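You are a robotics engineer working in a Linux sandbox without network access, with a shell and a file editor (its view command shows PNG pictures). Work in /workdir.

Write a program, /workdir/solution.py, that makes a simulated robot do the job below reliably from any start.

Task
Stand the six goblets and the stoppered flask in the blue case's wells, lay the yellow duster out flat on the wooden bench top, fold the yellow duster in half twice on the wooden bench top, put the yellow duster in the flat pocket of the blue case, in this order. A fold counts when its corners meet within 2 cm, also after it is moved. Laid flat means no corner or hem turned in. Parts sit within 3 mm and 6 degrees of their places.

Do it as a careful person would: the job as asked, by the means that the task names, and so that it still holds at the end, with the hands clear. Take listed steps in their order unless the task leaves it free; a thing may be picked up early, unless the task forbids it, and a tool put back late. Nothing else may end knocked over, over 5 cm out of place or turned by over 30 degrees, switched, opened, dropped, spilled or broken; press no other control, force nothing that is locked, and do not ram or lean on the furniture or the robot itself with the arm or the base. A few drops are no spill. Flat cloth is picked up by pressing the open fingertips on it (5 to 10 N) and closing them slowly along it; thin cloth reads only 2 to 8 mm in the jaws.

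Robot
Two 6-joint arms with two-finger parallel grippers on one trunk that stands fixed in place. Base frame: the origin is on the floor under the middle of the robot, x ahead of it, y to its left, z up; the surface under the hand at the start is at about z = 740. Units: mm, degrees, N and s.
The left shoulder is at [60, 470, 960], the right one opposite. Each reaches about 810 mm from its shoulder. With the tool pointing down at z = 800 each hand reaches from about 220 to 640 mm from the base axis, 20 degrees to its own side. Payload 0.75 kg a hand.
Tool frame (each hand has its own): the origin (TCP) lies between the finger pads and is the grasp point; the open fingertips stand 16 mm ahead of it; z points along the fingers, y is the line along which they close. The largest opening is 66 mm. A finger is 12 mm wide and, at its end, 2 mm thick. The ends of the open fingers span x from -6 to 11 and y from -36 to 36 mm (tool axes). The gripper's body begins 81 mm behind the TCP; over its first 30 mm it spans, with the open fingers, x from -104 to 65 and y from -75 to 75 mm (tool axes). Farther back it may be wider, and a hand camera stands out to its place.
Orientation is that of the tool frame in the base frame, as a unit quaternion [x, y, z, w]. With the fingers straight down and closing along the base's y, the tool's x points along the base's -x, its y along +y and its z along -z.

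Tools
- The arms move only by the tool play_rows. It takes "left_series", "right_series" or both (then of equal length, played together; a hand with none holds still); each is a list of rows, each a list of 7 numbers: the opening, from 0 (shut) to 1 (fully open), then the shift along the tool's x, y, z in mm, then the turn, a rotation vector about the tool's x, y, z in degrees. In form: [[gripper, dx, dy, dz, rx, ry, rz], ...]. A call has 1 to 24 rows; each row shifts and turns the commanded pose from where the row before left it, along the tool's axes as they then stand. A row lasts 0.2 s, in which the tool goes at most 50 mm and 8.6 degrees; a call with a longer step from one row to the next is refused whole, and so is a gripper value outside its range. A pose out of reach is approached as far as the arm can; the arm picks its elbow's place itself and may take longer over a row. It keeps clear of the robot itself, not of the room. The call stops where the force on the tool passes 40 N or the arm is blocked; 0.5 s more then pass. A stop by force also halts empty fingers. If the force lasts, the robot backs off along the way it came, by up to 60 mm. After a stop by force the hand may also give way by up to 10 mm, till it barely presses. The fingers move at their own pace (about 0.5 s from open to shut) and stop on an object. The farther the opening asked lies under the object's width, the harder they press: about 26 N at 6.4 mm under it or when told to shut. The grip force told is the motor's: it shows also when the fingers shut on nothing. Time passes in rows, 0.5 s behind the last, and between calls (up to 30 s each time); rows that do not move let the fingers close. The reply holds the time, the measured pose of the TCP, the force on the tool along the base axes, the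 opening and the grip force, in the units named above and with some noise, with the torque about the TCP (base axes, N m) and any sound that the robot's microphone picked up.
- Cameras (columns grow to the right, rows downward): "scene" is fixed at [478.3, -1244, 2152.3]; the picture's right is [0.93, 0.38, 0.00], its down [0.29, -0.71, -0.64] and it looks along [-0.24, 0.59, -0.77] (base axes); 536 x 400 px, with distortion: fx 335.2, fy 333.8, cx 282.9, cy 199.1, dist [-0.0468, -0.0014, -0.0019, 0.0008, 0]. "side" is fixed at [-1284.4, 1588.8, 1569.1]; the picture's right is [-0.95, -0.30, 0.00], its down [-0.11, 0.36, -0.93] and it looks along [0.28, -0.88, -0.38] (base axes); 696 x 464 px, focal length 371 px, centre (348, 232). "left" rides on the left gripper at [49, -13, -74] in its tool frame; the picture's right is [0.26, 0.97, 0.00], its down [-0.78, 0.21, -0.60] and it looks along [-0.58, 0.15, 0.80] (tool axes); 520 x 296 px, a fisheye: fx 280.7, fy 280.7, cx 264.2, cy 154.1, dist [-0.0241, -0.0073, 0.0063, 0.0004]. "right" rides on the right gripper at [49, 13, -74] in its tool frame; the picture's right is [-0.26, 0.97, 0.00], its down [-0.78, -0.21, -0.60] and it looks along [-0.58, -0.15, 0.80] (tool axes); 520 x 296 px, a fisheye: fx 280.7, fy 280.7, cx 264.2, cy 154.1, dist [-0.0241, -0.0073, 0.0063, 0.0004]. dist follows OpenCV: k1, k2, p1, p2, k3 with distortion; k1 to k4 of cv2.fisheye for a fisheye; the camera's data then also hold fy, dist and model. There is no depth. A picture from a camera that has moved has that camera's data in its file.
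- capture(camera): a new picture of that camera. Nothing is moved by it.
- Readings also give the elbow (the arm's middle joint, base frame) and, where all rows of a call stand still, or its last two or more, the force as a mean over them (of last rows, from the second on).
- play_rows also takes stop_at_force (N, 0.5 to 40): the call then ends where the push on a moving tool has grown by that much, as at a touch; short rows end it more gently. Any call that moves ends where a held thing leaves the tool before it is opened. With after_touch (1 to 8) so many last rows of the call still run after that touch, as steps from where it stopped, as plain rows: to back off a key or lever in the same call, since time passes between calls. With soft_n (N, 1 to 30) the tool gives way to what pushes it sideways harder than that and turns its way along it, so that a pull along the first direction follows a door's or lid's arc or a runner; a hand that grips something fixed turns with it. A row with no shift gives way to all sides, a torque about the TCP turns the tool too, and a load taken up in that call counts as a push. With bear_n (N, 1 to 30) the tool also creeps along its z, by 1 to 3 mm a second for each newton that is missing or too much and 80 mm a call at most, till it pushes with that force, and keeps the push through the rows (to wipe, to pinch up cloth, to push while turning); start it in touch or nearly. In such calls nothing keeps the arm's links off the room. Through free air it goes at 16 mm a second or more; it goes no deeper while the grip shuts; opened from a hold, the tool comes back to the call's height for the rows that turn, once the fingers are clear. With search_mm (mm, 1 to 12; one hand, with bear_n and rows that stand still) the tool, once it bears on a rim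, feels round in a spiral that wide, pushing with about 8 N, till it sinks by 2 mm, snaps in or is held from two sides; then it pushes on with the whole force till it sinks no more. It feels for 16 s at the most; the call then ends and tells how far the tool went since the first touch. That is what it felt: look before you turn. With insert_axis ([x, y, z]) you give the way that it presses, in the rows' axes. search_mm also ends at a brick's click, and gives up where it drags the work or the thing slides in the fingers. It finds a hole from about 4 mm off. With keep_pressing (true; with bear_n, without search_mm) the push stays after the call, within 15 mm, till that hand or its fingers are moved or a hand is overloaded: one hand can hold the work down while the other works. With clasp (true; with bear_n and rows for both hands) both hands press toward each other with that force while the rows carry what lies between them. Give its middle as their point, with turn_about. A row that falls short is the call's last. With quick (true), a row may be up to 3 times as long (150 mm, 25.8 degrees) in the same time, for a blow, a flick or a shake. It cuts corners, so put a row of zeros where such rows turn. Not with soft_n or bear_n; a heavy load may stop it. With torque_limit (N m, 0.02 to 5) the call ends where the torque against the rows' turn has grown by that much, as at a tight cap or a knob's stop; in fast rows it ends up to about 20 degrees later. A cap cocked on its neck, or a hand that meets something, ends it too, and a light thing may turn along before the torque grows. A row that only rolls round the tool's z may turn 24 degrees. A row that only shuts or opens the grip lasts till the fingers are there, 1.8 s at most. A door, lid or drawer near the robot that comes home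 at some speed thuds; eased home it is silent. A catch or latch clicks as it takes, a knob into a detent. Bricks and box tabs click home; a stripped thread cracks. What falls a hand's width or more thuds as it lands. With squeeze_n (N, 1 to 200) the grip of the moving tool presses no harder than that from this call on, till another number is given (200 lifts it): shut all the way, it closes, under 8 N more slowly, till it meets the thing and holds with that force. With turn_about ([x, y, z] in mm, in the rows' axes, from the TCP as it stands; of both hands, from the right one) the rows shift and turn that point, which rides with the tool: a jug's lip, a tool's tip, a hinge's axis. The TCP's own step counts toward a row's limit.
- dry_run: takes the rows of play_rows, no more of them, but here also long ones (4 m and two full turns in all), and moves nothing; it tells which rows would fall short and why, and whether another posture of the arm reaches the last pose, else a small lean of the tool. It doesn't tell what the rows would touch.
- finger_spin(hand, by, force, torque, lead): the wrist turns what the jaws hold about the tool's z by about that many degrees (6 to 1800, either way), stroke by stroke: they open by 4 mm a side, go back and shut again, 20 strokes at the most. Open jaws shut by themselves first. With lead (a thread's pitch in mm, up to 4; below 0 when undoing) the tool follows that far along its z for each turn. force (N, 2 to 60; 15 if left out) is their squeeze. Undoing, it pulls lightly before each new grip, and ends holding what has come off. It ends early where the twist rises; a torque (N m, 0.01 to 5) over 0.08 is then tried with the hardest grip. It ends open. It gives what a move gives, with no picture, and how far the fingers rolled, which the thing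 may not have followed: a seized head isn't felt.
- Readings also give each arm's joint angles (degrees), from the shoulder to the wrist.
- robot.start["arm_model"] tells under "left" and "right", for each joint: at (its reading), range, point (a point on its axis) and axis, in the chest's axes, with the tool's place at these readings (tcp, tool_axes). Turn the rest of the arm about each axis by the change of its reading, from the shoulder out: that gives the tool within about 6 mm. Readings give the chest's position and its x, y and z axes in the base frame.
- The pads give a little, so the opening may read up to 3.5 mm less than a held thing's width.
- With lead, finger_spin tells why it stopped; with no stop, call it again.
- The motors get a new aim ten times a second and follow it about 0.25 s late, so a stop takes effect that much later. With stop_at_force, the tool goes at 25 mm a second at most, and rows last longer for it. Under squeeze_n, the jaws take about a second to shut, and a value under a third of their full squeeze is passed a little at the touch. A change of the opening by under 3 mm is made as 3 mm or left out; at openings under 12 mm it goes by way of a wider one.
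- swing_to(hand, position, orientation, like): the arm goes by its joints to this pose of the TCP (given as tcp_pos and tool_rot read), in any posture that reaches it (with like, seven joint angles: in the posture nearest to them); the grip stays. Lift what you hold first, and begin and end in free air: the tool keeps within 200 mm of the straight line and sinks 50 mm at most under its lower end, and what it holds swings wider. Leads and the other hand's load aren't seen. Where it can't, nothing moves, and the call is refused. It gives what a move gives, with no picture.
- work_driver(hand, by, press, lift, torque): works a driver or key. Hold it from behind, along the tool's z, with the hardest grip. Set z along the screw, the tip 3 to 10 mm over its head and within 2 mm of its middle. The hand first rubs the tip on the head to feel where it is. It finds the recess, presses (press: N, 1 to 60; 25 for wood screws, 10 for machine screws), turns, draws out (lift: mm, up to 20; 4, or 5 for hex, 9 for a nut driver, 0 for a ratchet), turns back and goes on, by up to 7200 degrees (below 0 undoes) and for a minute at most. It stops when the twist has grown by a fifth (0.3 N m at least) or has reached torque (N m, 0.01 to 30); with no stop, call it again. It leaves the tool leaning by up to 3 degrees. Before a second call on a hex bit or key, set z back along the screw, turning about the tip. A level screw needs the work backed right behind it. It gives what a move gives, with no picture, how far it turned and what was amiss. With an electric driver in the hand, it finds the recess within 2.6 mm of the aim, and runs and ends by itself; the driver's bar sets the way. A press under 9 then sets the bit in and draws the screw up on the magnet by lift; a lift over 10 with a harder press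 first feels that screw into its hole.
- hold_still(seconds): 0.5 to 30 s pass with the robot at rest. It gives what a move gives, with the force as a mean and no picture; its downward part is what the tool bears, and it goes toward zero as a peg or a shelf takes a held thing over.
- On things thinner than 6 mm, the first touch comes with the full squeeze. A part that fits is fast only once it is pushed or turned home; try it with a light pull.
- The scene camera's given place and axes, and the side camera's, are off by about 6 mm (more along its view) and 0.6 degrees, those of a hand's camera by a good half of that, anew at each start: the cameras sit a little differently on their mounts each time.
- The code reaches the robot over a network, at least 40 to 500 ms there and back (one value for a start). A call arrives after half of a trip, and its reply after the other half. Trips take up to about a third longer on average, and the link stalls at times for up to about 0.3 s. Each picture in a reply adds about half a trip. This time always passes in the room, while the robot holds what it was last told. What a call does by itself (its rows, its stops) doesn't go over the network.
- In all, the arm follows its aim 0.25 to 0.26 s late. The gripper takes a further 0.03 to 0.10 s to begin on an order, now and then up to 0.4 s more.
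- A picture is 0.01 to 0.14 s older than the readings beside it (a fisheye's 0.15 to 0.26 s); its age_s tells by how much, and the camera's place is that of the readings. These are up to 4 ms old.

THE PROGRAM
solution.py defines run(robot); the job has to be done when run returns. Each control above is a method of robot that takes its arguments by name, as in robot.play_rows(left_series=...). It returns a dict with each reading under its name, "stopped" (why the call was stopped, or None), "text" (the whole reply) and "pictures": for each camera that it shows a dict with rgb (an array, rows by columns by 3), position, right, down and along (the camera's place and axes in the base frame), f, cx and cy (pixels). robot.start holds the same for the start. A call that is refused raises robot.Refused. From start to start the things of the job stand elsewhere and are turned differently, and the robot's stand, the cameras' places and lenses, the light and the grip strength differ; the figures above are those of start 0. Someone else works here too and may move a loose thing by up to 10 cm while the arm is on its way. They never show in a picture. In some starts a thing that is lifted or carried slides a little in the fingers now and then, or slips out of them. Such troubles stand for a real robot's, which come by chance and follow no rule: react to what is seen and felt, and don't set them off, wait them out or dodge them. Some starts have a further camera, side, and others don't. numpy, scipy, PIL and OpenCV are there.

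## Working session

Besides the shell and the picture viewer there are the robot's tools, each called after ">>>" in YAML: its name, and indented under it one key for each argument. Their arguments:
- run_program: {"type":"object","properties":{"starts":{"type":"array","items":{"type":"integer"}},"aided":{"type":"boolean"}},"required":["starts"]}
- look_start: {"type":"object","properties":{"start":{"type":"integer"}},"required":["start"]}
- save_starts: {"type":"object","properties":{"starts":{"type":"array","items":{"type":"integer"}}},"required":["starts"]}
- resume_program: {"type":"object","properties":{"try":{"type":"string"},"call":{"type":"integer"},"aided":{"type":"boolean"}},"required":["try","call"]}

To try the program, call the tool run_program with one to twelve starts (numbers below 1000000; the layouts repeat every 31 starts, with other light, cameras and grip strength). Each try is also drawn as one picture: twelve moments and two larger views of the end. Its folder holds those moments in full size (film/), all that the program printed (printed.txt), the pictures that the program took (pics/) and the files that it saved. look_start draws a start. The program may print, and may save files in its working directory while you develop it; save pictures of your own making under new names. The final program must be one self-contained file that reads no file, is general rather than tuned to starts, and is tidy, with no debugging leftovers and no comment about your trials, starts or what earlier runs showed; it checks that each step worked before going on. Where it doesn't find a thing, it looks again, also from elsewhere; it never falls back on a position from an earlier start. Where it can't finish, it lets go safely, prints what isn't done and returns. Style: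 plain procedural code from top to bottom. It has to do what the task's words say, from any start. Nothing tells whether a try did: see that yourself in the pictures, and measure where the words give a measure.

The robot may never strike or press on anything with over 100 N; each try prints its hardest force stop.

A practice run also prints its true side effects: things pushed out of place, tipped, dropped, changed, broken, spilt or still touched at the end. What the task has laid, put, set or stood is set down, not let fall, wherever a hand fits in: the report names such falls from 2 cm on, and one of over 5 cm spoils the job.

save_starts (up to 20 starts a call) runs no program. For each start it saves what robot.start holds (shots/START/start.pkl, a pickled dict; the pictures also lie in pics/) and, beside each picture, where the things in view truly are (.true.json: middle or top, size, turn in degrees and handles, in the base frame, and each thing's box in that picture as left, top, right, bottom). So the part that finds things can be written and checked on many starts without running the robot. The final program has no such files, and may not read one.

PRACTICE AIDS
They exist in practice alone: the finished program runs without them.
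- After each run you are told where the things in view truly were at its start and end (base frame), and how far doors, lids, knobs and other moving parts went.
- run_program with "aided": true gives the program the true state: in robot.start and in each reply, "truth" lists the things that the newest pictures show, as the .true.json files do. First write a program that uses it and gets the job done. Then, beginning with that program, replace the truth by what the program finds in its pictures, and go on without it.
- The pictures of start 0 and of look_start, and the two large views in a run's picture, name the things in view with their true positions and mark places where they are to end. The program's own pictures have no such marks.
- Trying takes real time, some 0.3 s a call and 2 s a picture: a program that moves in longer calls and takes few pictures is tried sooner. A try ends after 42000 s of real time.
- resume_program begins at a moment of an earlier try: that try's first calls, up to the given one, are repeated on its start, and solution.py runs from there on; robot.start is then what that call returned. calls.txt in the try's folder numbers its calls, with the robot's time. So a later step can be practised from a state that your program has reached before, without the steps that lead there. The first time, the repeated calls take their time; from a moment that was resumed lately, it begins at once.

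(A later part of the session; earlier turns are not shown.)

>>> run_program:
  starts: [3,11,15,16,17,18,23,25,26,27,28,30]
  aided: true

```text
start 3: the program ran to its end; ended at 650 s after 312 calls; force stops 0; side effects: none; picture: runs/083_start3/film.png
truly, at the start (base frame, mm): small goblet middle [522.0, -309.0, 782.0], turned 81.0 degrees; small goblet middle [310.0, -241.0, 782.0], turned -147.0 degrees; small goblet middle [375.0, -161.0, 782.0], turned -26.0 degrees; small goblet middle [423.0, -244.0, 782.0], turned -159.0 degrees; small goblet middle [484.0, -172.0, 782.0], turned -30.0 degrees; small goblet middle [450.0, -302.0, 782.0], turned -76.0 degrees; engraved flask middle [555.0, -175.0, 805.0], turned -90.0 degrees; flask stopper middle [511.0, -257.0, 771.0], turned 36.0 degrees; yellow duster middle [518.0, 335.0, 757.0], its own corners [[425.0, 293.0, 741.0], [437.0, 372.0, 741.0], [604.0, 340.0, 741.0], [515.0, 242.0, 741.0]], 29% lying open; wooden bench top top [630.0, 110.0, 740.0], turned 90.0 degrees; flat pocket of the blue case top [384.0, -17.0, 756.0], turned 90.0 degrees; goblet set board middle [445.0, -110.0, 753.0], turned -90.0 degrees; blue presentation case middle [445.0, -17.0, 767.0], turned -90.0 degrees
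truly, at the end (base frame, mm): small goblet middle [500.0, 3.0, 798.0], turned 153.0 degrees; small goblet middle [558.0, -93.0, 798.0], turned 140.0 degrees; small goblet middle [500.0, 51.0, 798.0], turned 69.0 degrees; small goblet middle [499.0, -45.0, 798.0], turned 55.0 degrees; small goblet middle [558.0, 51.0, 798.0], turned 177.0 degrees; small goblet middle [500.0, -93.0, 798.0], turned -36.0 degrees; engraved flask middle [558.0, -21.0, 821.0], turned -100.0 degrees; flask stopper middle [558.0, -21.0, 882.0], turned 95.0 degrees; yellow duster middle [518.0, 335.0, 757.0], its own corners [[425.0, 293.0, 741.0], [437.0, 372.0, 741.0], [604.0, 340.0, 741.0], [515.0, 242.0, 741.0]], 29% lying open; wooden bench top top [630.0, 110.0, 740.0], turned 90.0 degrees; flat pocket of the blue case top [379.0, -20.0, 756.0], turned 90.0 degrees; goblet set board middle [445.0, -110.0, 753.0], turned -90.0 degrees; blue presentation case middle [440.0, -20.0, 767.0], turned -90.0 degrees; goblet set leaflet middle [790.0, -114.0, 873.0], turned -88.0 degrees
truly, parts that move: brown carton front bottom flap turns from 90 (shut) to 0 (open) degrees: 0 at the start, 0 to 0 on the way, 0 at the end; brown carton left bottom flap turns from 90 (shut) to 0 (open) degrees: 0 at the start, 0 to 0 on the way, 0 at the end

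start 11: the program ran to its end; ended at 811 s after 402 calls; force stops 0; side effects: none; picture: runs/083_start11/film.png
truly, at the start (base frame, mm): small goblet middle [369.0, -166.0, 782.0], turned 38.0 degrees; small goblet middle [308.0, -244.0, 782.0], turned -18.0 degrees; small goblet middle [430.0, -171.0, 782.0], turned -21.0 degrees; small goblet middle [376.0, -237.0, 782.0], turned -35.0 degrees; small goblet middle [446.0, -283.0, 782.0], turned 16.0 degrees; small goblet middle [453.0, -224.0, 782.0], turned -4.0 degrees; engraved flask middle [535.0, -197.0, 805.0], turned 179.0 degrees; flask stopper middle [560.0, -303.0, 771.0], turned 22.0 degrees; yellow duster middle [557.0, 317.0, 754.0], its own corners [[506.0, 251.0, 741.0], [473.0, 311.0, 758.0], [634.0, 384.0, 741.0], [582.0, 237.0, 741.0]], 27% lying open; wooden bench top top [630.0, 110.0, 740.0], turned 90.0 degrees; flat pocket of the blue case top [385.0, -17.0, 756.0], turned 90.0 degrees; blue presentation case middle [445.0, -17.0, 767.0], turned -90.0 degrees; goblet set board middle [445.0, -110.0, 753.0], turned -90.0 degrees
truly, at the end (base frame, mm): small goblet middle [560.0, 52.0, 798.0], turned 158.0 degrees; small goblet middle [559.0, -92.0, 798.0], turned 30.0 degrees; small goblet middle [502.0, 52.0, 798.0], turned 64.0 degrees; small goblet middle [501.0, 4.0, 798.0], turned 37.0 degrees; small goblet middle [502.0, -44.0, 798.0], turned -70.0 degrees; small goblet middle [452.0, -81.0, 774.0], turned 5.0 degrees; engraved flask middle [560.0, -21.0, 821.0], turned -167.0 degrees; flask stopper middle [560.0, -21.0, 883.0], turned 0.0 degrees; yellow duster middle [557.0, 317.0, 754.0], its own corners [[506.0, 251.0, 741.0], [473.0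, 311.0, 758.0], [634.0, 384.0, 741.0], [582.0, 237.0, 741.0]], 27% lying open; wooden bench top top [630.0, 110.0, 740.0], turned 90.0 degrees; flat pocket of the blue case top [381.0, -20.0, 756.0], turned 90.0 degrees; goblet set board middle [445.0, -110.0, 753.0], turned -90.0 degrees; goblet set leaflet middle [794.0, -109.0, 873.0], turned -96.0 degrees; blue presentation case middle [442.0, -20.0, 767.0], turned -90.0 degrees
e: not all of the goblets, the flask and its stopper could be found and reached

start 15: the program ran to its end; ended at 973 s after 368 calls; force stops 0; side effects: none; picture: runs/083_start15/film.png
truly, at the start (base frame, mm): small goblet middle [320.0, -225.0, 782.0], turned -90.0 degrees; small goblet middle [307.0, -334.0, 782.0], turned 110.0 degrees; small goblet middle [385.0, -349.0, 782.0], turned -12.0 degrees; small goblet middle [390.0, -290.0, 782.0], turned 109.0 degrees; small goblet middle [460.0, -225.0, 782.0], turned -90.0 degrees; small goblet middle [491.0, -297.0, 782.0], turned -100.0 degrees; engraved flask middle [570.0, -255.0, 805.0], turned -171.0 degrees; flask stopper middle [411.0, -242.0, 771.0], turned -89.0 degrees; yellow duster middle [502.0, 283.0, 756.0], its own corners [[403.0, 269.0, 741.0], [422.0, 329.0, 762.0], [608.0, 297.0, 741.0], [502.0, 189.0, 745.0]], 30% lying open; wooden bench top top [630.0, 60.0, 740.0], turned 90.0 degrees; flat pocket of the blue case top [385.0, -67.0, 756.0], turned 90.0 degrees; goblet set board middle [445.0, -160.0, 753.0], turned -90.0 degrees; blue presentation case middle [445.0, -67.0, 767.0], turned -90.0 degrees; goblet set leaflet middle [780.0, -151.0, 873.0], turned -96.0 degrees
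truly, at the end (base frame, mm): small goblet middle [559.0, -144.0, 798.0], turned -106.0 degrees; small goblet middle [502.0, -97.0, 798.0], turned 147.0 degrees; small goblet middle [401.0, -7.0, 774.0], turned 95.0 degrees; small goblet middle [501.0, -49.0, 798.0], turned -98.0 degrees; small goblet middle [559.0, 0.0, 798.0], turned -138.0 degrees; small goblet middle [500.0, 0.0, 798.0], turned -112.0 degrees; engraved flask middle [559.0, -73.0, 821.0], turned 170.0 degrees; flask stopper middle [559.0, -73.0, 883.0], turned -136.0 degrees; yellow duster middle [502.0, 283.0, 756.0], its own corners [[403.0, 269.0, 741.0], [422.0, 329.0, 762.0], [608.0, 297.0, 741.0], [502.0, 189.0, 745.0]], 30% lying open; wooden bench top top [630.0, 60.0, 740.0], turned 90.0 degrees; flat pocket of the blue case top [380.0, -73.0, 756.0], turned 90.0 degrees; goblet set board middle [445.0, -160.0, 753.0], turned -90.0 degrees; goblet set leaflet middle [780.0, -151.0, 873.0], turned -96.0 degrees; blue presentation case middle [441.0, -73.0, 767.0], turned -90.0 degrees
e: not all of the goblets, the flask and its stopper could be found and reached

start 16: the program ran to its end; ended at 511 s after 293 calls; force stops 0; side effects: none; picture: runs/083_start16/film.png
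truly, at the start (base frame, mm): small goblet middle [444.0, -322.0, 782.0], turned 34.0 degrees; small goblet middle [391.0, -229.0, 782.0], turned -171.0 degrees; small goblet middle [375.0, -328.0, 782.0], turned 80.0 degrees; small goblet middle [320.0, -256.0, 782.0], turned -79.0 degrees; small goblet middle [518.0, -271.0, 782.0], turned 134.0 degrees; small goblet middle [511.0, -342.0, 782.0], turned -73.0 degrees; engraved flask middle [589.0, -266.0, 805.0], turned 70.0 degrees; flask stopper middle [574.0, -347.0, 771.0], turned -56.0 degrees; yellow duster middle [492.0, 280.0, 758.0], its own corners [[404.0, 207.0, 741.0], [416.0, 283.0, 751.0], [588.0, 340.0, 741.0], [541.0, 210.0, 741.0]], 26% lying open; wooden bench top top [630.0, 60.0, 740.0], turned 90.0 degrees; flat pocket of the blue case top [385.0, -67.0, 756.0], turned 90.0 degrees; goblet set board middle [445.0, -160.0, 753.0], turned -90.0 degrees; blue presentation case middle [445.0, -67.0, 767.0], turned -90.0 degrees
truly, at the end (base frame, mm): small goblet middle [497.0, -50.0, 798.0], turned 71.0 degrees; small goblet middle [496.0, -2.0, 798.0], turned -110.0 degrees; small goblet middle [498.0, -99.0, 798.0], turned 127.0 degrees; small goblet middle [500.0, -146.0, 798.0], turned -8.0 degrees; small goblet middle [554.0, -1.0, 798.0], turned 7.0 degrees; small goblet middle [558.0, -144.0, 798.0], turned -84.0 degrees; engraved flask middle [555.0, -72.0, 821.0], turned 81.0 degrees; flask stopper middle [556.0, -72.0, 884.0], turned 28.0 degrees; yellow duster middle [492.0, 280.0, 758.0], its own corners [[404.0, 207.0, 741.0], [416.0, 283.0, 751.0], [588.0, 340.0, 741.0], [541.0, 210.0, 741.0]], 26% lying open; wooden bench top top [630.0, 60.0, 740.0], turned 90.0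 degrees; flat pocket of the blue case top [377.0, -78.0, 756.0], turned 92.0 degrees; goblet set board middle [445.0, -160.0, 753.0], turned -90.0 degrees; blue presentation case middle [438.0, -76.0, 767.0], turned -88.0 degrees; goblet set leaflet middle [761.0, -149.0, 873.0], turned -88.0 degrees
truly, parts that move: brown carton front bottom flap turns from 90 (shut) to 0 (open) degrees: 0 at the start, 0 to 0 on the way, 0 at the end; brown carton left bottom flap turns from 90 (shut) to 0 (open) degrees: 0 at the start, 0 to 0 on the way, 0 at the end; brown carton left wall turns from 90 (shut) to 0 (open) degrees: 2 at the start, 2 to 2 on the way, 2 at the end

start 17: the program ran to its end; ended at 660 s after 405 calls; force stops 0; side effects: none; picture: runs/083_start17/film.png
truly, at the start (base frame, mm): small goblet middle [320.0, -225.0, 782.0], turned -90.0 degrees; small goblet middle [311.0, -358.0, 782.0], turned 180.0 degrees; small goblet middle [404.0, -243.0, 782.0], turned 144.0 degrees; small goblet middle [371.0, -340.0, 782.0], turned -104.0 degrees; small goblet middle [487.0, -251.0, 782.0], turned 25.0 degrees; small goblet middle [484.0, -310.0, 782.0], turned -179.0 degrees; engraved flask middle [554.0, -250.0, 805.0], turned 174.0 degrees; flask stopper middle [531.0, -328.0, 771.0], turned 126.0 degrees; yellow duster middle [562.0, 282.0, 757.0], its own corners [[493.0, 233.0, 741.0], [484.0, 312.0, 741.0], [657.0, 304.0, 741.0], [585.0, 189.0, 741.0]], 29% lying open; wooden bench top top [630.0, 60.0, 740.0], turned 90.0 degrees; flat pocket of the blue case top [385.0, -67.0, 756.0], turned 90.0 degrees; goblet set board middle [445.0, -160.0, 753.0], turned -90.0 degrees; blue presentation case middle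 [445.0, -67.0, 767.0], turned -90.0 degrees
truly, at the end (base frame, mm): small goblet middle [504.0, -94.0, 798.0], turned -77.0 degrees; small goblet middle [561.0, -143.0, 798.0], turned 30.0 degrees; small goblet middle [386.0, -61.0, 774.0], turned 63.0 degrees; small goblet middle [504.0, -46.0, 798.0], turned -19.0 degrees; small goblet middle [504.0, 2.0, 798.0], turned 73.0 degrees; small goblet middle [562.0, 2.0, 798.0], turned 97.0 degrees; engraved flask middle [561.0, -71.0, 821.0], turned 149.0 degrees; flask stopper middle [561.0, -72.0, 882.0], turned 127.0 degrees; yellow duster middle [562.0, 282.0, 757.0], its own corners [[493.0, 233.0, 741.0], [484.0, 312.0, 741.0], [657.0, 304.0, 741.0], [585.0, 189.0, 741.0]], 29% lying open; wooden bench top top [630.0, 60.0, 740.0], turned 90.0 degrees; flat pocket of the blue case top [383.0, -69.0, 756.0], turned 90.0 degrees; goblet set leaflet middle [758.0, -180.0, 873.0], turned -88.0 degrees; goblet set board middle [445.0, -160.0, 753.0], turned -90.0 degrees; blue presentation case middle [443.0, -70.0, 767.0], turned -90.0 degrees
e: not all of the goblets, the flask and its stopper could be found and reached

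start 18: the program ran to its end; ended at 1195 s after 492 calls; force stops 0; side effects: none; picture: runs/083_start18/film.png
truly, at the start (base frame, mm): small goblet middle [298.0, -248.0, 782.0], turned 56.0 degrees; small goblet middle [307.0, -323.0, 782.0], turned -78.0 degrees; small goblet middle [387.0, -240.0, 782.0], turned -15.0 degrees; small goblet middle [444.0, -321.0, 782.0], turned 135.0 degrees; small goblet middle [489.0, -226.0, 782.0], turned -157.0 degrees; small goblet middle [505.0, -344.0, 782.0], turned 81.0 degrees; engraved flask middle [555.0, -225.0, 805.0], turned -90.0 degrees; flask stopper middle [393.0, -291.0, 771.0], turned 175.0 degrees; yellow duster middle [559.0, 329.0, 756.0], its own corners [[504.0, 268.0, 741.0], [489.0, 330.0, 764.0], [647.0, 434.0, 744.0], [627.0, 276.0, 741.0]], 27% lying open; wooden bench top top [630.0, 60.0, 740.0], turned 90.0 degrees; flat pocket of the blue case top [384.0, -67.0, 756.0], turned 90.0 degrees; goblet set board middle [445.0, -160.0, 753.0], turned -90.0 degrees; blue presentation case middle [445.0, -67.0, 767.0], turned -90.0 degrees
truly, at the end (base frame, mm): small goblet middle [503.0, -44.0, 798.0], turned 19.0 degrees; small goblet middle [560.0, -140.0, 798.0], turned -18.0 degrees; small goblet middle [444.0, -75.0, 774.0], turned -156.0 degrees; small goblet middle [342.0, -12.0, 773.0], turned 61.0 degrees; small goblet middle [560.0, 4.0, 798.0], turned -97.0 degrees; small goblet middle [502.0, 4.0, 798.0], turned 152.0 degrees; engraved flask middle [559.0, -68.0, 821.0], turned -79.0 degrees; flask stopper middle [559.0, -68.0, 883.0], turned 127.0 degrees; yellow duster middle [559.0, 329.0, 756.0], its own corners [[504.0, 268.0, 741.0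], [489.0, 330.0, 764.0], [647.0, 434.0, 744.0], [627.0, 276.0, 741.0]], 27% lying open; wooden bench top top [630.0, 60.0, 740.0], turned 90.0 degrees; flat pocket of the blue case top [382.0, -69.0, 756.0], turned 90.0 degrees; blue presentation case middle [442.0, -69.0, 767.0], turned -90.0 degrees; goblet set board middle [445.0, -160.0, 753.0], turned -90.0 degrees
e: not all of the goblets, the flask and its stopper could be found and reached

start 23: the program ran to its end; ended at 867 s after 403 calls; force stops 0; side effects: none; picture: runs/083_start23/film.png
truly, at the start (base frame, mm): small goblet middle [308.0, -163.0, 782.0], turned -138.0 degrees; small goblet middle [304.0, -231.0, 782.0], turned -11.0 degrees; small goblet middle [390.0, -175.0, 782.0], turned -90.0 degrees; small goblet middle [402.0, -263.0, 782.0], turned -86.0 degrees; small goblet middle [514.0, -301.0, 782.0], turned 150.0 degrees; small goblet middle [479.0, -202.0, 782.0], turned 12.0 degrees; engraved flask middle [555.0, -175.0, 805.0], turned -90.0 degrees; flask stopper middle [490.0, -248.0, 771.0], turned -112.0 degrees; yellow duster middle [575.0, 370.0, 756.0], its own corners [[528.0, 309.0, 741.0], [482.0, 365.0, 745.0], [655.0, 431.0, 741.0], [628.0, 291.0, 741.0]], 27% lying open; wooden bench top top [630.0, 110.0, 740.0], turned 90.0 degrees; flat pocket of the blue case top [384.0, -17.0, 756.0], turned 90.0 degrees; goblet set board middle [445.0, -110.0, 753.0], turned -90.0 degrees; blue presentation case middle [445.0, -17.0, 767.0], turned -90.0 degrees
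truly, at the end (base frame, mm): small goblet middle [436.0, -89.0, 787.0], turned -55.0 degrees; small goblet middle [506.0, -39.0, 798.0], turned -47.0 degrees; small goblet middle [507.0, 57.0, 798.0], turned -174.0 degrees; small goblet middle [564.0, -87.0, 798.0], turned -40.0 degrees; small goblet middle [507.0, 8.0, 798.0], turned 39.0 degrees; small goblet middle [565.0, 57.0, 798.0], turned 133.0 degrees; engraved flask middle [564.0, -16.0, 821.0], turned -79.0 degrees; flask stopper middle [568.0, -11.0, 888.0], turned -164.0 degrees; yellow duster middle [575.0, 370.0, 756.0], its own corners [[528.0, 309.0, 741.0], [482.0, 365.0, 745.0], [655.0, 431.0, 741.0], [628.0, 291.0, 741.0]], 27% lying open; wooden bench top top [630.0, 110.0, 740.0], turned 90.0 degrees; flat pocket of the blue case top [386.0, -15.0, 756.0], turned 90.0 degrees; goblet set leaflet middle [780.0, -120.0, 873.0], turned -87.0 degrees; goblet set board middle [445.0, -110.0, 753.0], turned -90.0 degrees; blue presentation case middle [446.0, -15.0, 767.0], turned -90.0 degrees
truly, parts that move: brown carton front bottom flap turns from 90 (shut) to 0 (open) degrees: 0 at the start, 0 to 0 on the way, 0 at the end; brown carton left bottom flap turns from 90 (shut) to 0 (open) degrees: 0 at the start, 0 to 0 on the way, 0 at the end
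e: not all of the goblets, the flask and its stopper could be found and reached

start 25: the program ran to its end; ended at 1304 s after 613 calls; force stops 0; side effects: none; picture: runs/083_start25/film.png
truly, at the start (base frame, mm): small goblet middle [320.0, -225.0, 782.0], turned -90.0 degrees; small goblet middle [320.0, -310.0, 782.0], turned -90.0 degrees; small goblet middle [430.0, -221.0, 782.0], turned -3.0 degrees; small goblet middle [380.0, -281.0, 782.0], turned -38.0 degrees; small goblet middle [483.0, -236.0, 782.0], turned 95.0 degrees; small goblet middle [529.0, -311.0, 782.0], turned 175.0 degrees; engraved flask middle [555.0, -225.0, 805.0], turned -90.0 degrees; flask stopper middle [379.0, -346.0, 771.0], turned 131.0 degrees; yellow duster middle [594.0, 249.0, 756.0], its own corners [[493.0, 237.0, 741.0], [541.0, 292.0, 756.0], [694.0, 274.0, 741.0], [602.0, 157.0, 741.0]], 27% lying open; wooden bench top top [630.0, 60.0, 740.0], turned 90.0 degrees; flat pocket of the blue case top [384.0, -67.0, 756.0], turned 90.0 degrees; goblet set board middle [445.0, -160.0, 753.0], turned -90.0 degrees; blue presentation case middle [445.0, -67.0, 767.0], turned -90.0 degrees
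truly, at the end (base frame, mm): small goblet middle [476.0, -216.0, 769.0], turned -28.0 degrees; small goblet middle [561.0, -140.0, 798.0], turned -91.0 degrees; small goblet middle [572.0, -48.0, 789.0], turned 157.0 degrees; small goblet middle [502.0, 4.0, 798.0], turned -146.0 degrees; small goblet middle [560.0, 3.0, 798.0], turned 176.0 degrees; small goblet middle [503.0, -44.0, 798.0], turned -105.0 degrees; engraved flask middle [448.0, -272.0, 805.0], turned -38.0 degrees; flask stopper middle [379.0, -346.0, 771.0], turned 131.0 degrees; yellow duster middle [594.0, 249.0, 756.0], its own corners [[493.0, 237.0, 741.0], [541.0, 292.0, 756.0], [694.0, 274.0, 741.0], [602.0, 157.0, 741.0]], 27% lying open; wooden bench top top [630.0, 60.0, 740.0], turned 90.0 degrees; flat pocket of the blue case top [382.0, -69.0, 756.0], turned 90.0 degrees; goblet set board middle [445.0, -160.0, 753.0], turned -90.0 degrees; blue presentation case middle [443.0, -69.0, 767.0], turned -90.0 degrees; goblet set leaflet middle [769.0, -152.0, 873.0], turned -86.0 degrees
k")
                      ^^^^^^^^^^^^^^^^^^^^^^^^^^^^^^
SystemError: dev clock

start 26: the program ran to its end; ended at 795 s after 301 calls; force stops 0; side effects: none; picture: runs/083_start26/film.png
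truly, at the start (base frame, mm): small goblet middle [315.0, -261.0, 782.0], turned 13.0 degrees; small goblet middle [293.0, -326.0, 782.0], turned -43.0 degrees; small goblet middle [376.0, -246.0, 782.0], turned -145.0 degrees; small goblet middle [358.0, -327.0, 782.0], turned -40.0 degrees; small goblet middle [439.0, -203.0, 782.0], turned 53.0 degrees; small goblet middle [510.0, -329.0, 782.0], turned -23.0 degrees; engraved flask middle [567.0, -255.0, 805.0], turned -6.0 degrees; flask stopper middle [565.0, -339.0, 771.0], turned 71.0 degrees; yellow duster middle [520.0, 326.0, 756.0], its own corners [[429.0, 315.0, 741.0], [457.0, 380.0, 765.0], [614.0, 312.0, 741.0], [488.0, 237.0, 747.0]], 28% lying open; wooden bench top top [630.0, 60.0, 740.0], turned 90.0 degrees; flat pocket of the blue case top [385.0, -67.0, 756.0], turned 90.0 degrees; goblet set board middle [445.0, -160.0, 753.0], turned -90.0 degrees; blue presentation case middle [445.0, -67.0, 767.0], turned -90.0 degrees
truly, at the end (base frame, mm): small goblet middle [419.0, -107.0, 774.0], turned -139.0 degrees; small goblet middle [561.0, -140.0, 798.0], turned -88.0 degrees; small goblet middle [504.0, 4.0, 798.0], turned -84.0 degrees; small goblet middle [504.0, -44.0, 798.0], turned 45.0 degrees; small goblet middle [441.0, -146.0, 774.0], turned -84.0 degrees; small goblet middle [562.0, 4.0, 798.0], turned -72.0 degrees; engraved flask middle [561.0, -69.0, 821.0], turned 4.0 degrees; flask stopper middle [561.0, -69.0, 883.0], turned 7.0 degrees; yellow duster middle [520.0, 326.0, 756.0], its own corners [[429.0, 315.0, 741.0], [457.0, 380.0, 765.0], [614.0, 312.0, 741.0], [488.0, 237.0, 747.0]], 28% lying open; wooden bench top top [630.0, 60.0, 740.0], turned 90.0 degrees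; flat pocket of the blue case top [382.0, -68.0, 756.0], turned 90.0 degrees; goblet set board middle [445.0, -160.0, 753.0], turned -90.0 degrees; blue presentation case middle [443.0, -68.0, 767.0], turned -90.0 degrees; goblet set leaflet middle [765.0, -190.0, 873.0], turned -92.0 degrees
e: not all of the goblets, the flask and its stopper could be found and reached

start 27: the program ran to its end; ended at 409 s after 266 calls; force stops 0; side effects: none; picture: runs/083_start27/film.png
truly, at the start (base frame, mm): small goblet middle [428.0, -280.0, 782.0], turned 84.0 degrees; small goblet middle [297.0, -297.0, 782.0], turned 114.0 degrees; small goblet middle [390.0, -225.0, 782.0], turned -90.0 degrees; small goblet middle [400.0, -348.0, 782.0], turned 21.0 degrees; small goblet middle [460.0, -225.0, 782.0], turned -90.0 degrees; small goblet middle [506.0, -318.0, 782.0], turned -3.0 degrees; engraved flask middle [527.0, -211.0, 805.0], turned 101.0 degrees; flask stopper middle [560.0, -310.0, 773.0], turned -90.0 degrees; yellow duster middle [547.0, 369.0, 756.0], its own corners [[466.0, 304.0, 741.0], [466.0, 388.0, 741.0], [642.0, 410.0, 741.0], [573.0, 276.0, 741.0]], 29% lying open; wooden bench top top [630.0, 60.0, 740.0], turned 90.0 degrees; flat pocket of the blue case top [385.0, -67.0, 756.0], turned 90.0 degrees; goblet set board middle [445.0, -160.0, 753.0], turned -90.0 degrees; blue presentation case middle [445.0, -67.0, 767.0], turned -90.0 degrees
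truly, at the end (base frame, mm): small goblet middle [560.0, -141.0, 798.0], turned 96.0 degrees; small goblet middle [503.0, -92.0, 798.0], turned -115.0 degrees; small goblet middle [562.0, 3.0, 798.0], turned 71.0 degrees; small goblet middle [502.0, -140.0, 798.0], turned 58.0 degrees; small goblet middle [503.0, 3.0, 798.0], turned -102.0 degrees; small goblet middle [503.0, -44.0, 798.0], turned 46.0 degrees; engraved flask middle [561.0, -69.0, 821.0], turned 112.0 degrees; flask stopper middle [561.0, -70.0, 882.0], turned -42.0 degrees; yellow duster middle [547.0, 369.0, 756.0], its own corners [[466.0, 304.0, 741.0], [466.0, 388.0, 741.0], [642.0, 410.0, 741.0], [573.0, 276.0, 741.0]], 29% lying open; wooden bench top top [630.0, 60.0, 740.0], turned 90.0 degrees; flat pocket of the blue case top [382.0, -68.0, 756.0], turned 90.0 degrees; goblet set board middle [445.0, -160.0, 753.0], turned -90.0 degrees; blue presentation case middle [443.0, -69.0, 767.0], turned -90.0 degrees; goblet set leaflet middle [786.0, -174.0, 873.0], turned -86.0 degrees
truly, parts that move: brown carton left bottom flap turns from 90 (shut) to 0 (open) degrees: 0 at the start, 0 to 0 on the way, 0 at the end; brown carton left wall turns from 90 (shut) to 0 (open) degrees: 2 at the start, 2 to 2 on the way, 2 at the end

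start 28: the program ran to its end; ended at 904 s after 396 calls; force stops 0; side effects: none; picture: runs/083_start28/film.png
truly, at the start (base frame, mm): small goblet middle [293.0, -267.0, 782.0], turned -148.0 degrees; small goblet middle [306.0, -332.0, 782.0], turned 16.0 degrees; small goblet middle [370.0, -246.0, 782.0], turned 175.0 degrees; small goblet middle [397.0, -351.0, 782.0], turned -64.0 degrees; small goblet middle [460.0, -225.0, 782.0], turned -90.0 degrees; small goblet middle [473.0, -287.0, 782.0], turned 156.0 degrees; engraved flask middle [555.0, -225.0, 805.0], turned -90.0 degrees; flask stopper middle [503.0, -205.0, 771.0], turned 2.0 degrees; yellow duster middle [489.0, 257.0, 757.0], its own corners [[417.0, 198.0, 741.0], [403.0, 275.0, 756.0], [581.0, 302.0, 741.0], [513.0, 178.0, 741.0]], 28% lying open; wooden bench top top [630.0, 60.0, 740.0], turned 90.0 degrees; flat pocket of the blue case top [384.0, -67.0, 756.0], turned 90.0 degrees; goblet set board middle [445.0, -160.0, 753.0], turned -90.0 degrees; blue presentation case middle [445.0, -67.0, 767.0], turned -90.0 degrees; goblet set leaflet middle [788.0, -162.0, 873.0], turned -92.0 degrees
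truly, at the end (base frame, mm): small goblet middle [561.0, -140.0, 798.0], turned -100.0 degrees; small goblet middle [503.0, -44.0, 798.0], turned 112.0 degrees; small goblet middle [503.0, 5.0, 798.0], turned -125.0 degrees; small goblet middle [504.0, -92.0, 798.0], turned -65.0 degrees; small goblet middle [365.0, -129.0, 774.0], turned 123.0 degrees; small goblet middle [561.0, 4.0, 798.0], turned -96.0 degrees; engraved flask middle [561.0, -69.0, 821.0], turned -76.0 degrees; flask stopper middle [561.0, -69.0, 883.0], turned -38.0 degrees; yellow duster middle [489.0, 257.0, 757.0], its own corners [[417.0, 198.0, 741.0], [403.0, 275.0, 756.0], [581.0, 302.0, 741.0], [513.0, 178.0, 741.0]], 28% lying open; wooden bench top top [630.0, 60.0, 740.0], turned 90.0 degrees; flat pocket of the blue case top [383.0, -68.0, 756.0], turned 90.0 degrees; goblet set board middle [445.0, -160.0, 753.0], turned -90.0 degrees; goblet set leaflet middle [788.0, -162.0, 873.0], turned -92.0 degrees; blue presentation case middle [443.0, -68.0, 767.0], turned -90.0 degrees
truly, parts that move: brown carton back bottom flap turns from 90 (shut) to 0 (open) degrees: 0 at the start, 0 to 0 on the way, 0 at the end; brown carton back wall turns from 90 (shut) to 0 (open) degrees: 178 at the start, 178 to 178 on the way, 178 at the end; brown carton front bottom flap turns from 90 (shut) to 0 (open) degrees: 0 at the start, 0 to 0 on the way, 0 at the end
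e: not all of the goblets, the flask and its stopper could be found and reached

start 30: the program ran to its end; ended at 478 s after 280 calls; force stops 0; side effects: none; picture: runs/083_start30/film.png
truly, at the start (base frame, mm): small goblet middle [296.0, -237.0, 782.0], turned 32.0 degrees; small goblet middle [323.0, -325.0, 782.0], turned -61.0 degrees; small goblet middle [382.0, -218.0, 782.0], turned 85.0 degrees; small goblet middle [399.0, -272.0, 782.0], turned -99.0 degrees; small goblet middle [460.0, -225.0, 782.0], turned -90.0 degrees; small goblet middle [505.0, -321.0, 782.0], turned -145.0 degrees; engraved flask middle [516.0, -246.0, 805.0], turned -86.0 degrees; flask stopper middle [581.0, -280.0, 771.0], turned 9.0 degrees; yellow duster middle [552.0, 335.0, 758.0], its own corners [[452.0, 302.0, 741.0], [488.0, 370.0, 752.0], [649.0, 367.0, 741.0], [576.0, 250.0, 741.0]], 27% lying open; wooden bench top top [630.0, 60.0, 740.0], turned 90.0 degrees; flat pocket of the blue case top [385.0, -67.0, 756.0], turned 90.0 degrees; goblet set board middle [445.0, -160.0, 753.0], turned -90.0 degrees; blue presentation case middle [445.0, -67.0, 767.0], turned -90.0 degrees
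truly, at the end (base frame, mm): small goblet middle [560.0, -142.0, 798.0], turned 21.0 degrees; small goblet middle [423.0, -134.0, 773.0], turned -149.0 degrees; small goblet middle [373.0, -96.0, 773.0], turned -123.0 degrees; small goblet middle [502.0, -46.0, 798.0], turned -76.0 degrees; small goblet middle [560.0, 2.0, 798.0], turned -6.0 degrees; small goblet middle [502.0, 2.0, 798.0], turned -157.0 degrees; engraved flask middle [560.0, -71.0, 821.0], turned -73.0 degrees; flask stopper middle [559.0, -71.0, 882.0], turned 7.0 degrees; yellow duster middle [552.0, 335.0, 758.0], its own corners [[452.0, 302.0, 741.0], [488.0, 370.0, 752.0], [649.0, 367.0, 741.0], [576.0, 250.0, 741.0]], 27% lying open; wooden bench top top [630.0, 60.0, 740.0], turned 90.0 degrees; flat pocket of the blue case top [381.0, -71.0, 756.0], turned 90.0 degrees; goblet set leaflet middle [758.0, -159.0, 873.0], turned -91.0 degrees; goblet set board middle [445.0, -160.0, 753.0], turned -90.0 degrees; blue presentation case middle [442.0, -71.0, 767.0], turned -90.0 degrees
truly, parts that move: brown carton front bottom flap turns from 90 (shut) to 0 (open) degrees: 0 at the start, 0 to 0 on the way, 0 at the end; brown carton left bottom flap turns from 90 (shut) to 0 (open) degrees: 0 at the start, 0 to 0 on the way, 0 at the end
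e: not all of the goblets, the flask and its stopper could be found and reached
```

```bash
cd /workdir; for s in 11 17 26 30; do echo "== $s"; grep -E "DROPPED|stray|plan|take |trouble|slid" runs/083_start$s/log.txt | grep -v "False 0.0" | sed 's/array//g; s/  */ /g' | cut -c1-130 | awk '/stray/{ if ($NF<0.28) next } {print}' | sed -n '1,200p' | awk '/DROPPED/{f=1} f' | head -34; done
```

```text
== 11
[59 89s] DROPPED at [ 6. -20. 778.] [([451.0, -82.0, 774.0], 90)]
[68 102s] stray goblet [678. -96. 776.] (([680., -77., 764.]), 113, 61) 0.3
[80 133s] stray goblet [461. -64. 775.] (([451., -84., 773.]), 91, -119) 0.34
[90 149s] plan 19.2 ['goblet', (([ 437., -178., 806.]), -36, 35), (([514., 50., 822.]), 48, 35)]
[93 155s] take goblet [-0.7 -0.6 0.9 -0.3 0.1 0. ] 0.93
[115 197s] plan 19.4 ['goblet', (([ 453., -291., 805.]), -24, 25), (([513., 2., 821.]), 60, 25)]
[118 203s] take goblet [ 0.3 -0.3 -0.8 -0.1 0.5 -0. ] 0.85
[126 220s] DROPPED at [-11. -64. 778.] [([410.0, -100.0, 784.0], 62), ([460.0, -85.0, 774.0], 90)]
[155 281s] plan 19.4 ['goblet', (([ 383., -244., 805.]), -12, 25), (([513., 2., 821.]), 60, 25)]
[158 287s] take goblet [-0.1 1. 1.4 -0. -0. -0. ] 0.82
[186 338s] plan -15.8 ['goblet', (([363., -79., 777.]), -133, 25), (([564., -98., 821.]), 0, 60)]
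[190 347s] take goblet [ 12.1 -6.1 1.7 1.9 -2.8 -27. ] 0.3
[200 374s] plan -16.4 ['goblet', (([367., -71., 780.]), 35, 37), (([561., -97., 817.]), -192, 50)]
[203 379s] take goblet [ 10.8 0.1 0.9 1.7 -3.6 -14.6] 0.37
[221 418s] plan 0.5 ['goblet', (([ 314., -250., 800.]), -12, 15), (([569., -96., 816.]), 36, 15)]
[224 423s] take goblet [ 1.9 0.6 1. -0.4 -0.4 0. ] 0.77
[243 462s] plan -16.1 ['goblet', (([363., -72., 781.]), 34, 25), (([507., -56., 820.]), -108, 60)]
[246 468s] take goblet [ 7.6 -4.6 -0.3 -0.9 0.7 -15.7] 0.48
[247 469s] plan 12.9 ['goblet', (([363., -64., 777.]), -161, 39), (([508., -52., 821.]), 72, 45)]
[251 478s] take goblet [-1.3 0.7 3.7 2. -5.7 1.2] 0.41
[257 491s] slid? 0.46 [ 1. -1. 1. -7. 2. 1.] 0.53
[259 495s] slid? 0.39 [ 1. 2. 0. -1. 0. 0.] 0.41
[271 531s] plan 21.5 ['flask', (([ 542., -204., 859.]), 24, 30), (([568., -27., 875.]), 36, 30)]
[274 535s] take flask [-0.1 0.6 0.3 -0.1 -0. 0. ] 0.7
[302 595s] plan 11.8 ['stopper', (([ 562., -313., 784.]), 60, 30), (([565., -30., 895.]), 36, 30)]
[305 598s] take stopper [ 0.4 0.5 -0. 0. 0.1 0. ] 0.81
[360 685s] stray goblet [696. -94. 764.] (([713., -86., 770.]), 76, 74) 0.28
[363 714s] stray goblet [ 707. -107. 765.] (([698., -96., 763.]), 71, 137) 0.29
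== 17
[81 124s] DROPPED at [-12. 2. 778.] [([393.0, -56.0, 773.0], 87)]
[91 138s] plan 20.2 ['goblet', (([ 377., -337., 805.]), -24, 15), (([507., -35., 821.]), 60, 15)]
[94 144s] take goblet [ 0.9 -0.9 0.2 -0.4 0.1 -0. ] 0.66
[113 173s] plan 20.9 ['goblet', (([ 316., -353., 804.]), 72, 10), (([ 566., -134., 821.]), 36, 10)]
[116 178s] take goblet [ 0.9 1.9 1.4 0.2 -0.4 -0. ] 0.66
[123 190s] DROPPED at [ 11. -6. 778.] [([443.0, -72.0, 786.0], 55), ([387.0, -60.0, 773.0], 87)]
[132 202s] stray goblet [465. -78. 776.] (([441., -71., 783.]), 52, 167) 0.41
[132 202s] stray goblet [419. -56. 776.] (([388., -62., 780.]), 71, 179) 0.28
[141 220s] stray goblet [458. -75. 769.] (([442., -72., 784.]), 53, 167) 0.48
[150 233s] stray goblet [409. -63. 773.] (([387., -60., 773.]), 100, 150) 0.34
[151 235s] plan 21.2 ['goblet', (([419., -67., 800.]), -193, 38), (([ 565., -134., 827.]), 36, 15)]
[154 240s] take goblet [-2.7 1.5 -1.5 0.2 0.1 0.4] 0.59
[173 269s] stray goblet [ 612. -302. 752.] (([ 635., -308., 766.]), 60, 1) 0.28
[183 286s] plan 2.4 ['goblet', (([ 324., -219., 804.]), 48, 10), (([506., -86., 821.]), 60, 10)]
[186 291s] take goblet [ 1. 0.5 1.3 -0.3 -0.3 0. ] 0.78
[204 316s] stray goblet [ 283. -240. 752.] (([ 259., -244., 760.]), 78, -179) 0.35
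[214 338s] plan 22.4 ['flask', (([ 559., -243., 859.]), 24, 25), (([564., -63., 875.]), 36, 25)]
[217 342s] take flask [-0.8 -0.3 -0. -0. -0. 0. ] 0.18
[226 355s] plan 21.2 ['flask', (([ 558., -243., 859.]), 60, 25), (([564., -64., 875.]), 36, 25)]
[229 360s] take flask [-0.7 -0.8 0.2 -0.1 0.1 0. ] 0.68
[257 403s] plan -7.5 ['stopper', (([ 532., -323., 784.]), 48, 25), (([560., -66., 895.]), 36, 25)]
[260 406s] take stopper [ 1.6 -1.5 -0.2 0. 0. -0. ] 0.6
[265 414s] slid? 0.15 [-1. 0. -4. -6. 7. -0.] 0.21
[267 420s] slid? 0.31 [-0. -1. 7. 12. -7. 0.] 0.51
[269 424s] slid? 0.33 [ -7. -5. 11. -10. 25. 1.] 0.44
[286 453s] plan -0.6 ['stopper', (([ 478., -307., 769.]), 16, 35), (([552., -63., 888.]), -12, 85)]
[289 457s] take stopper [ 1.2 1.7 -1. -0.6 -2.1 -5.2] 0.63
[320 508s] plan 2.3 ['stopper', (([ 455., -311., 768.]), 22, 42), (([561., -70., 894.]), 72, 50)]
[323 513s] take stopper [ 2.5 0.7 -1. 0.8 -1.6 2.9] 0.63
== 26
[36 67s] DROPPED at [-37. -67. 778.] [([444.0, -143.0, 774.0], 90)]
[46 87s] plan 18.5 ['goblet', (([ 511., -323., 801.]), -264, 35), (([564., 10., 817.]), 48, 35)]
[49 94s] take goblet [-0.7 0.3 -0.7 -0.3 0.2 -0. ] 0.89
[68 134s] plan 19.7 ['goblet', (([ 379., -244., 805.]), -12, 25), (([505., 10., 821.]), 48, 25)]
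[71 139s] take goblet [ 0.2 0.7 0.9 -0.1 0.1 0. ] 0.95
[90 178s] plan 20.3 ['goblet', (([ 315., -257., 805.]), -264, 15), (([506., -37., 821.]), 60, 15)]
[93 186s] take goblet [ 0.2 1. -0.7 -0.4 -0.1 0. ] 0.72
[100 201s] DROPPED at [-11. 26. 778.] [([421.0, -103.0, 774.0], 90), ([442.0, -142.0, 773.0], 87)]
[110 224s] plan -inf None
[110 224s] plan -inf None
[110 224s] plan -inf None
[110 224s] plan -inf None
[110 224s] plan -inf None
[110 224s] plan -inf None
[110 224s] plan -inf None
[110 224s] plan -inf None
[110 224s] plan -inf None
[110 224s] plan -inf None
[110 224s] plan 20.1 ['goblet', (([ 362., -326., 805.]), -24, 15), (([505., -37., 821.]), 60, 15)]
[113 259s] take goblet [ 0.7 0.5 -0.6 0.2 -0.1 -0. ] 0.7
[131 300s] plan -inf None
[131 300s] plan -inf None
[131 300s] plan -inf None
[131 300s] plan -inf None
[131 300s] plan -inf None
[131 300s] plan -inf None
[131 300s] plan -inf None
[131 300s] plan -inf None
[131 300s] plan -inf None
[131 300s] plan -inf None
[131 300s] plan 20.7 ['goblet', (([ 294., -321., 805.]), 84, 10), (([ 565., -134., 821.]), 36, 10)]
[134 336s] take goblet [-0.3 0.5 0.5 0.2 -0.1 0. ] 0.69
[138 345s] slid? 0.34 [ 1. 0. -9. -1. 1. -0.] 0.87
[149 368s] stray goblet [ 416. -142. 764.] (([ 442., -141., 773.]), 90, 1) 0.35
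== 30
[80 123s] DROPPED at [-29. -52. 778.] [([379.0, -98.0, 774.0], 90)]
[90 140s] plan 21.1 ['goblet', (([ 405., -273., 805.]), 36, 15), (([509., -46., 821.]), 60, 15)]
[93 145s] take goblet [ 0.8 0.5 0.1 -0. -0.5 0. ] 0.81
[112 174s] plan 21.1 ['goblet', (([ 329., -326., 804.]), 24, 10), (([ 568., -143., 821.]), 36, 10)]
[115 179s] take goblet [ 1.7 0.7 -0.1 0.1 -0.6 0. ] 0.8
[123 193s] DROPPED at [-22. -16. 778.] [([429.0, -136.0, 773.0], 88), ([379.0, -97.0, 773.0], 90)]
[141 221s] stray goblet [ 415. -120. 792.] (([ 429., -138., 775.]), 103, -41) 0.31
[142 223s] plan 21.9 ['goblet', (([ 301., -237., 804.]), 48, 10), (([ 568., -143., 821.]), 36, 10)]
[145 228s] take goblet [ 0.9 1.3 0.1 0.1 -0.1 -0. ] 0.74
[164 260s] plan 22.5 ['flask', (([ 522., -249., 859.]), 24, 25), (([566., -73., 875.]), 36, 25)]
[167 264s] take flask [-0.6 0.2 1. 0.1 -0.2 0. ] 0.87
[185 291s] stray goblet [ 407. -113. 764.] (([ 428., -138., 772.]), 96, -44) 0.31
[194 306s] stray goblet [ 413. -123. 774.] (([ 428., -137., 774.]), 89, -47) 0.39
[195 308s] plan -inf None
[195 308s] plan -inf None
[195 308s] plan -inf None
[195 308s] plan -inf None
[195 308s] plan -inf None
[195 308s] plan -inf None
[195 308s] plan -inf None
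[195 308s] plan -inf None
[195 308s] plan -inf None
[195 308s] plan -inf None
[195 308s] plan -inf None
[195 308s] plan -inf None
[195 308s] plan -inf None
[195 308s] plan -inf None
[195 308s] plan -inf None
[195 308s] plan -inf None
[195 308s] plan -inf None
[195 308s] plan -inf None
[195 308s] plan -inf None
[195 308s] plan -inf None
[195 308s] plan -inf None
```

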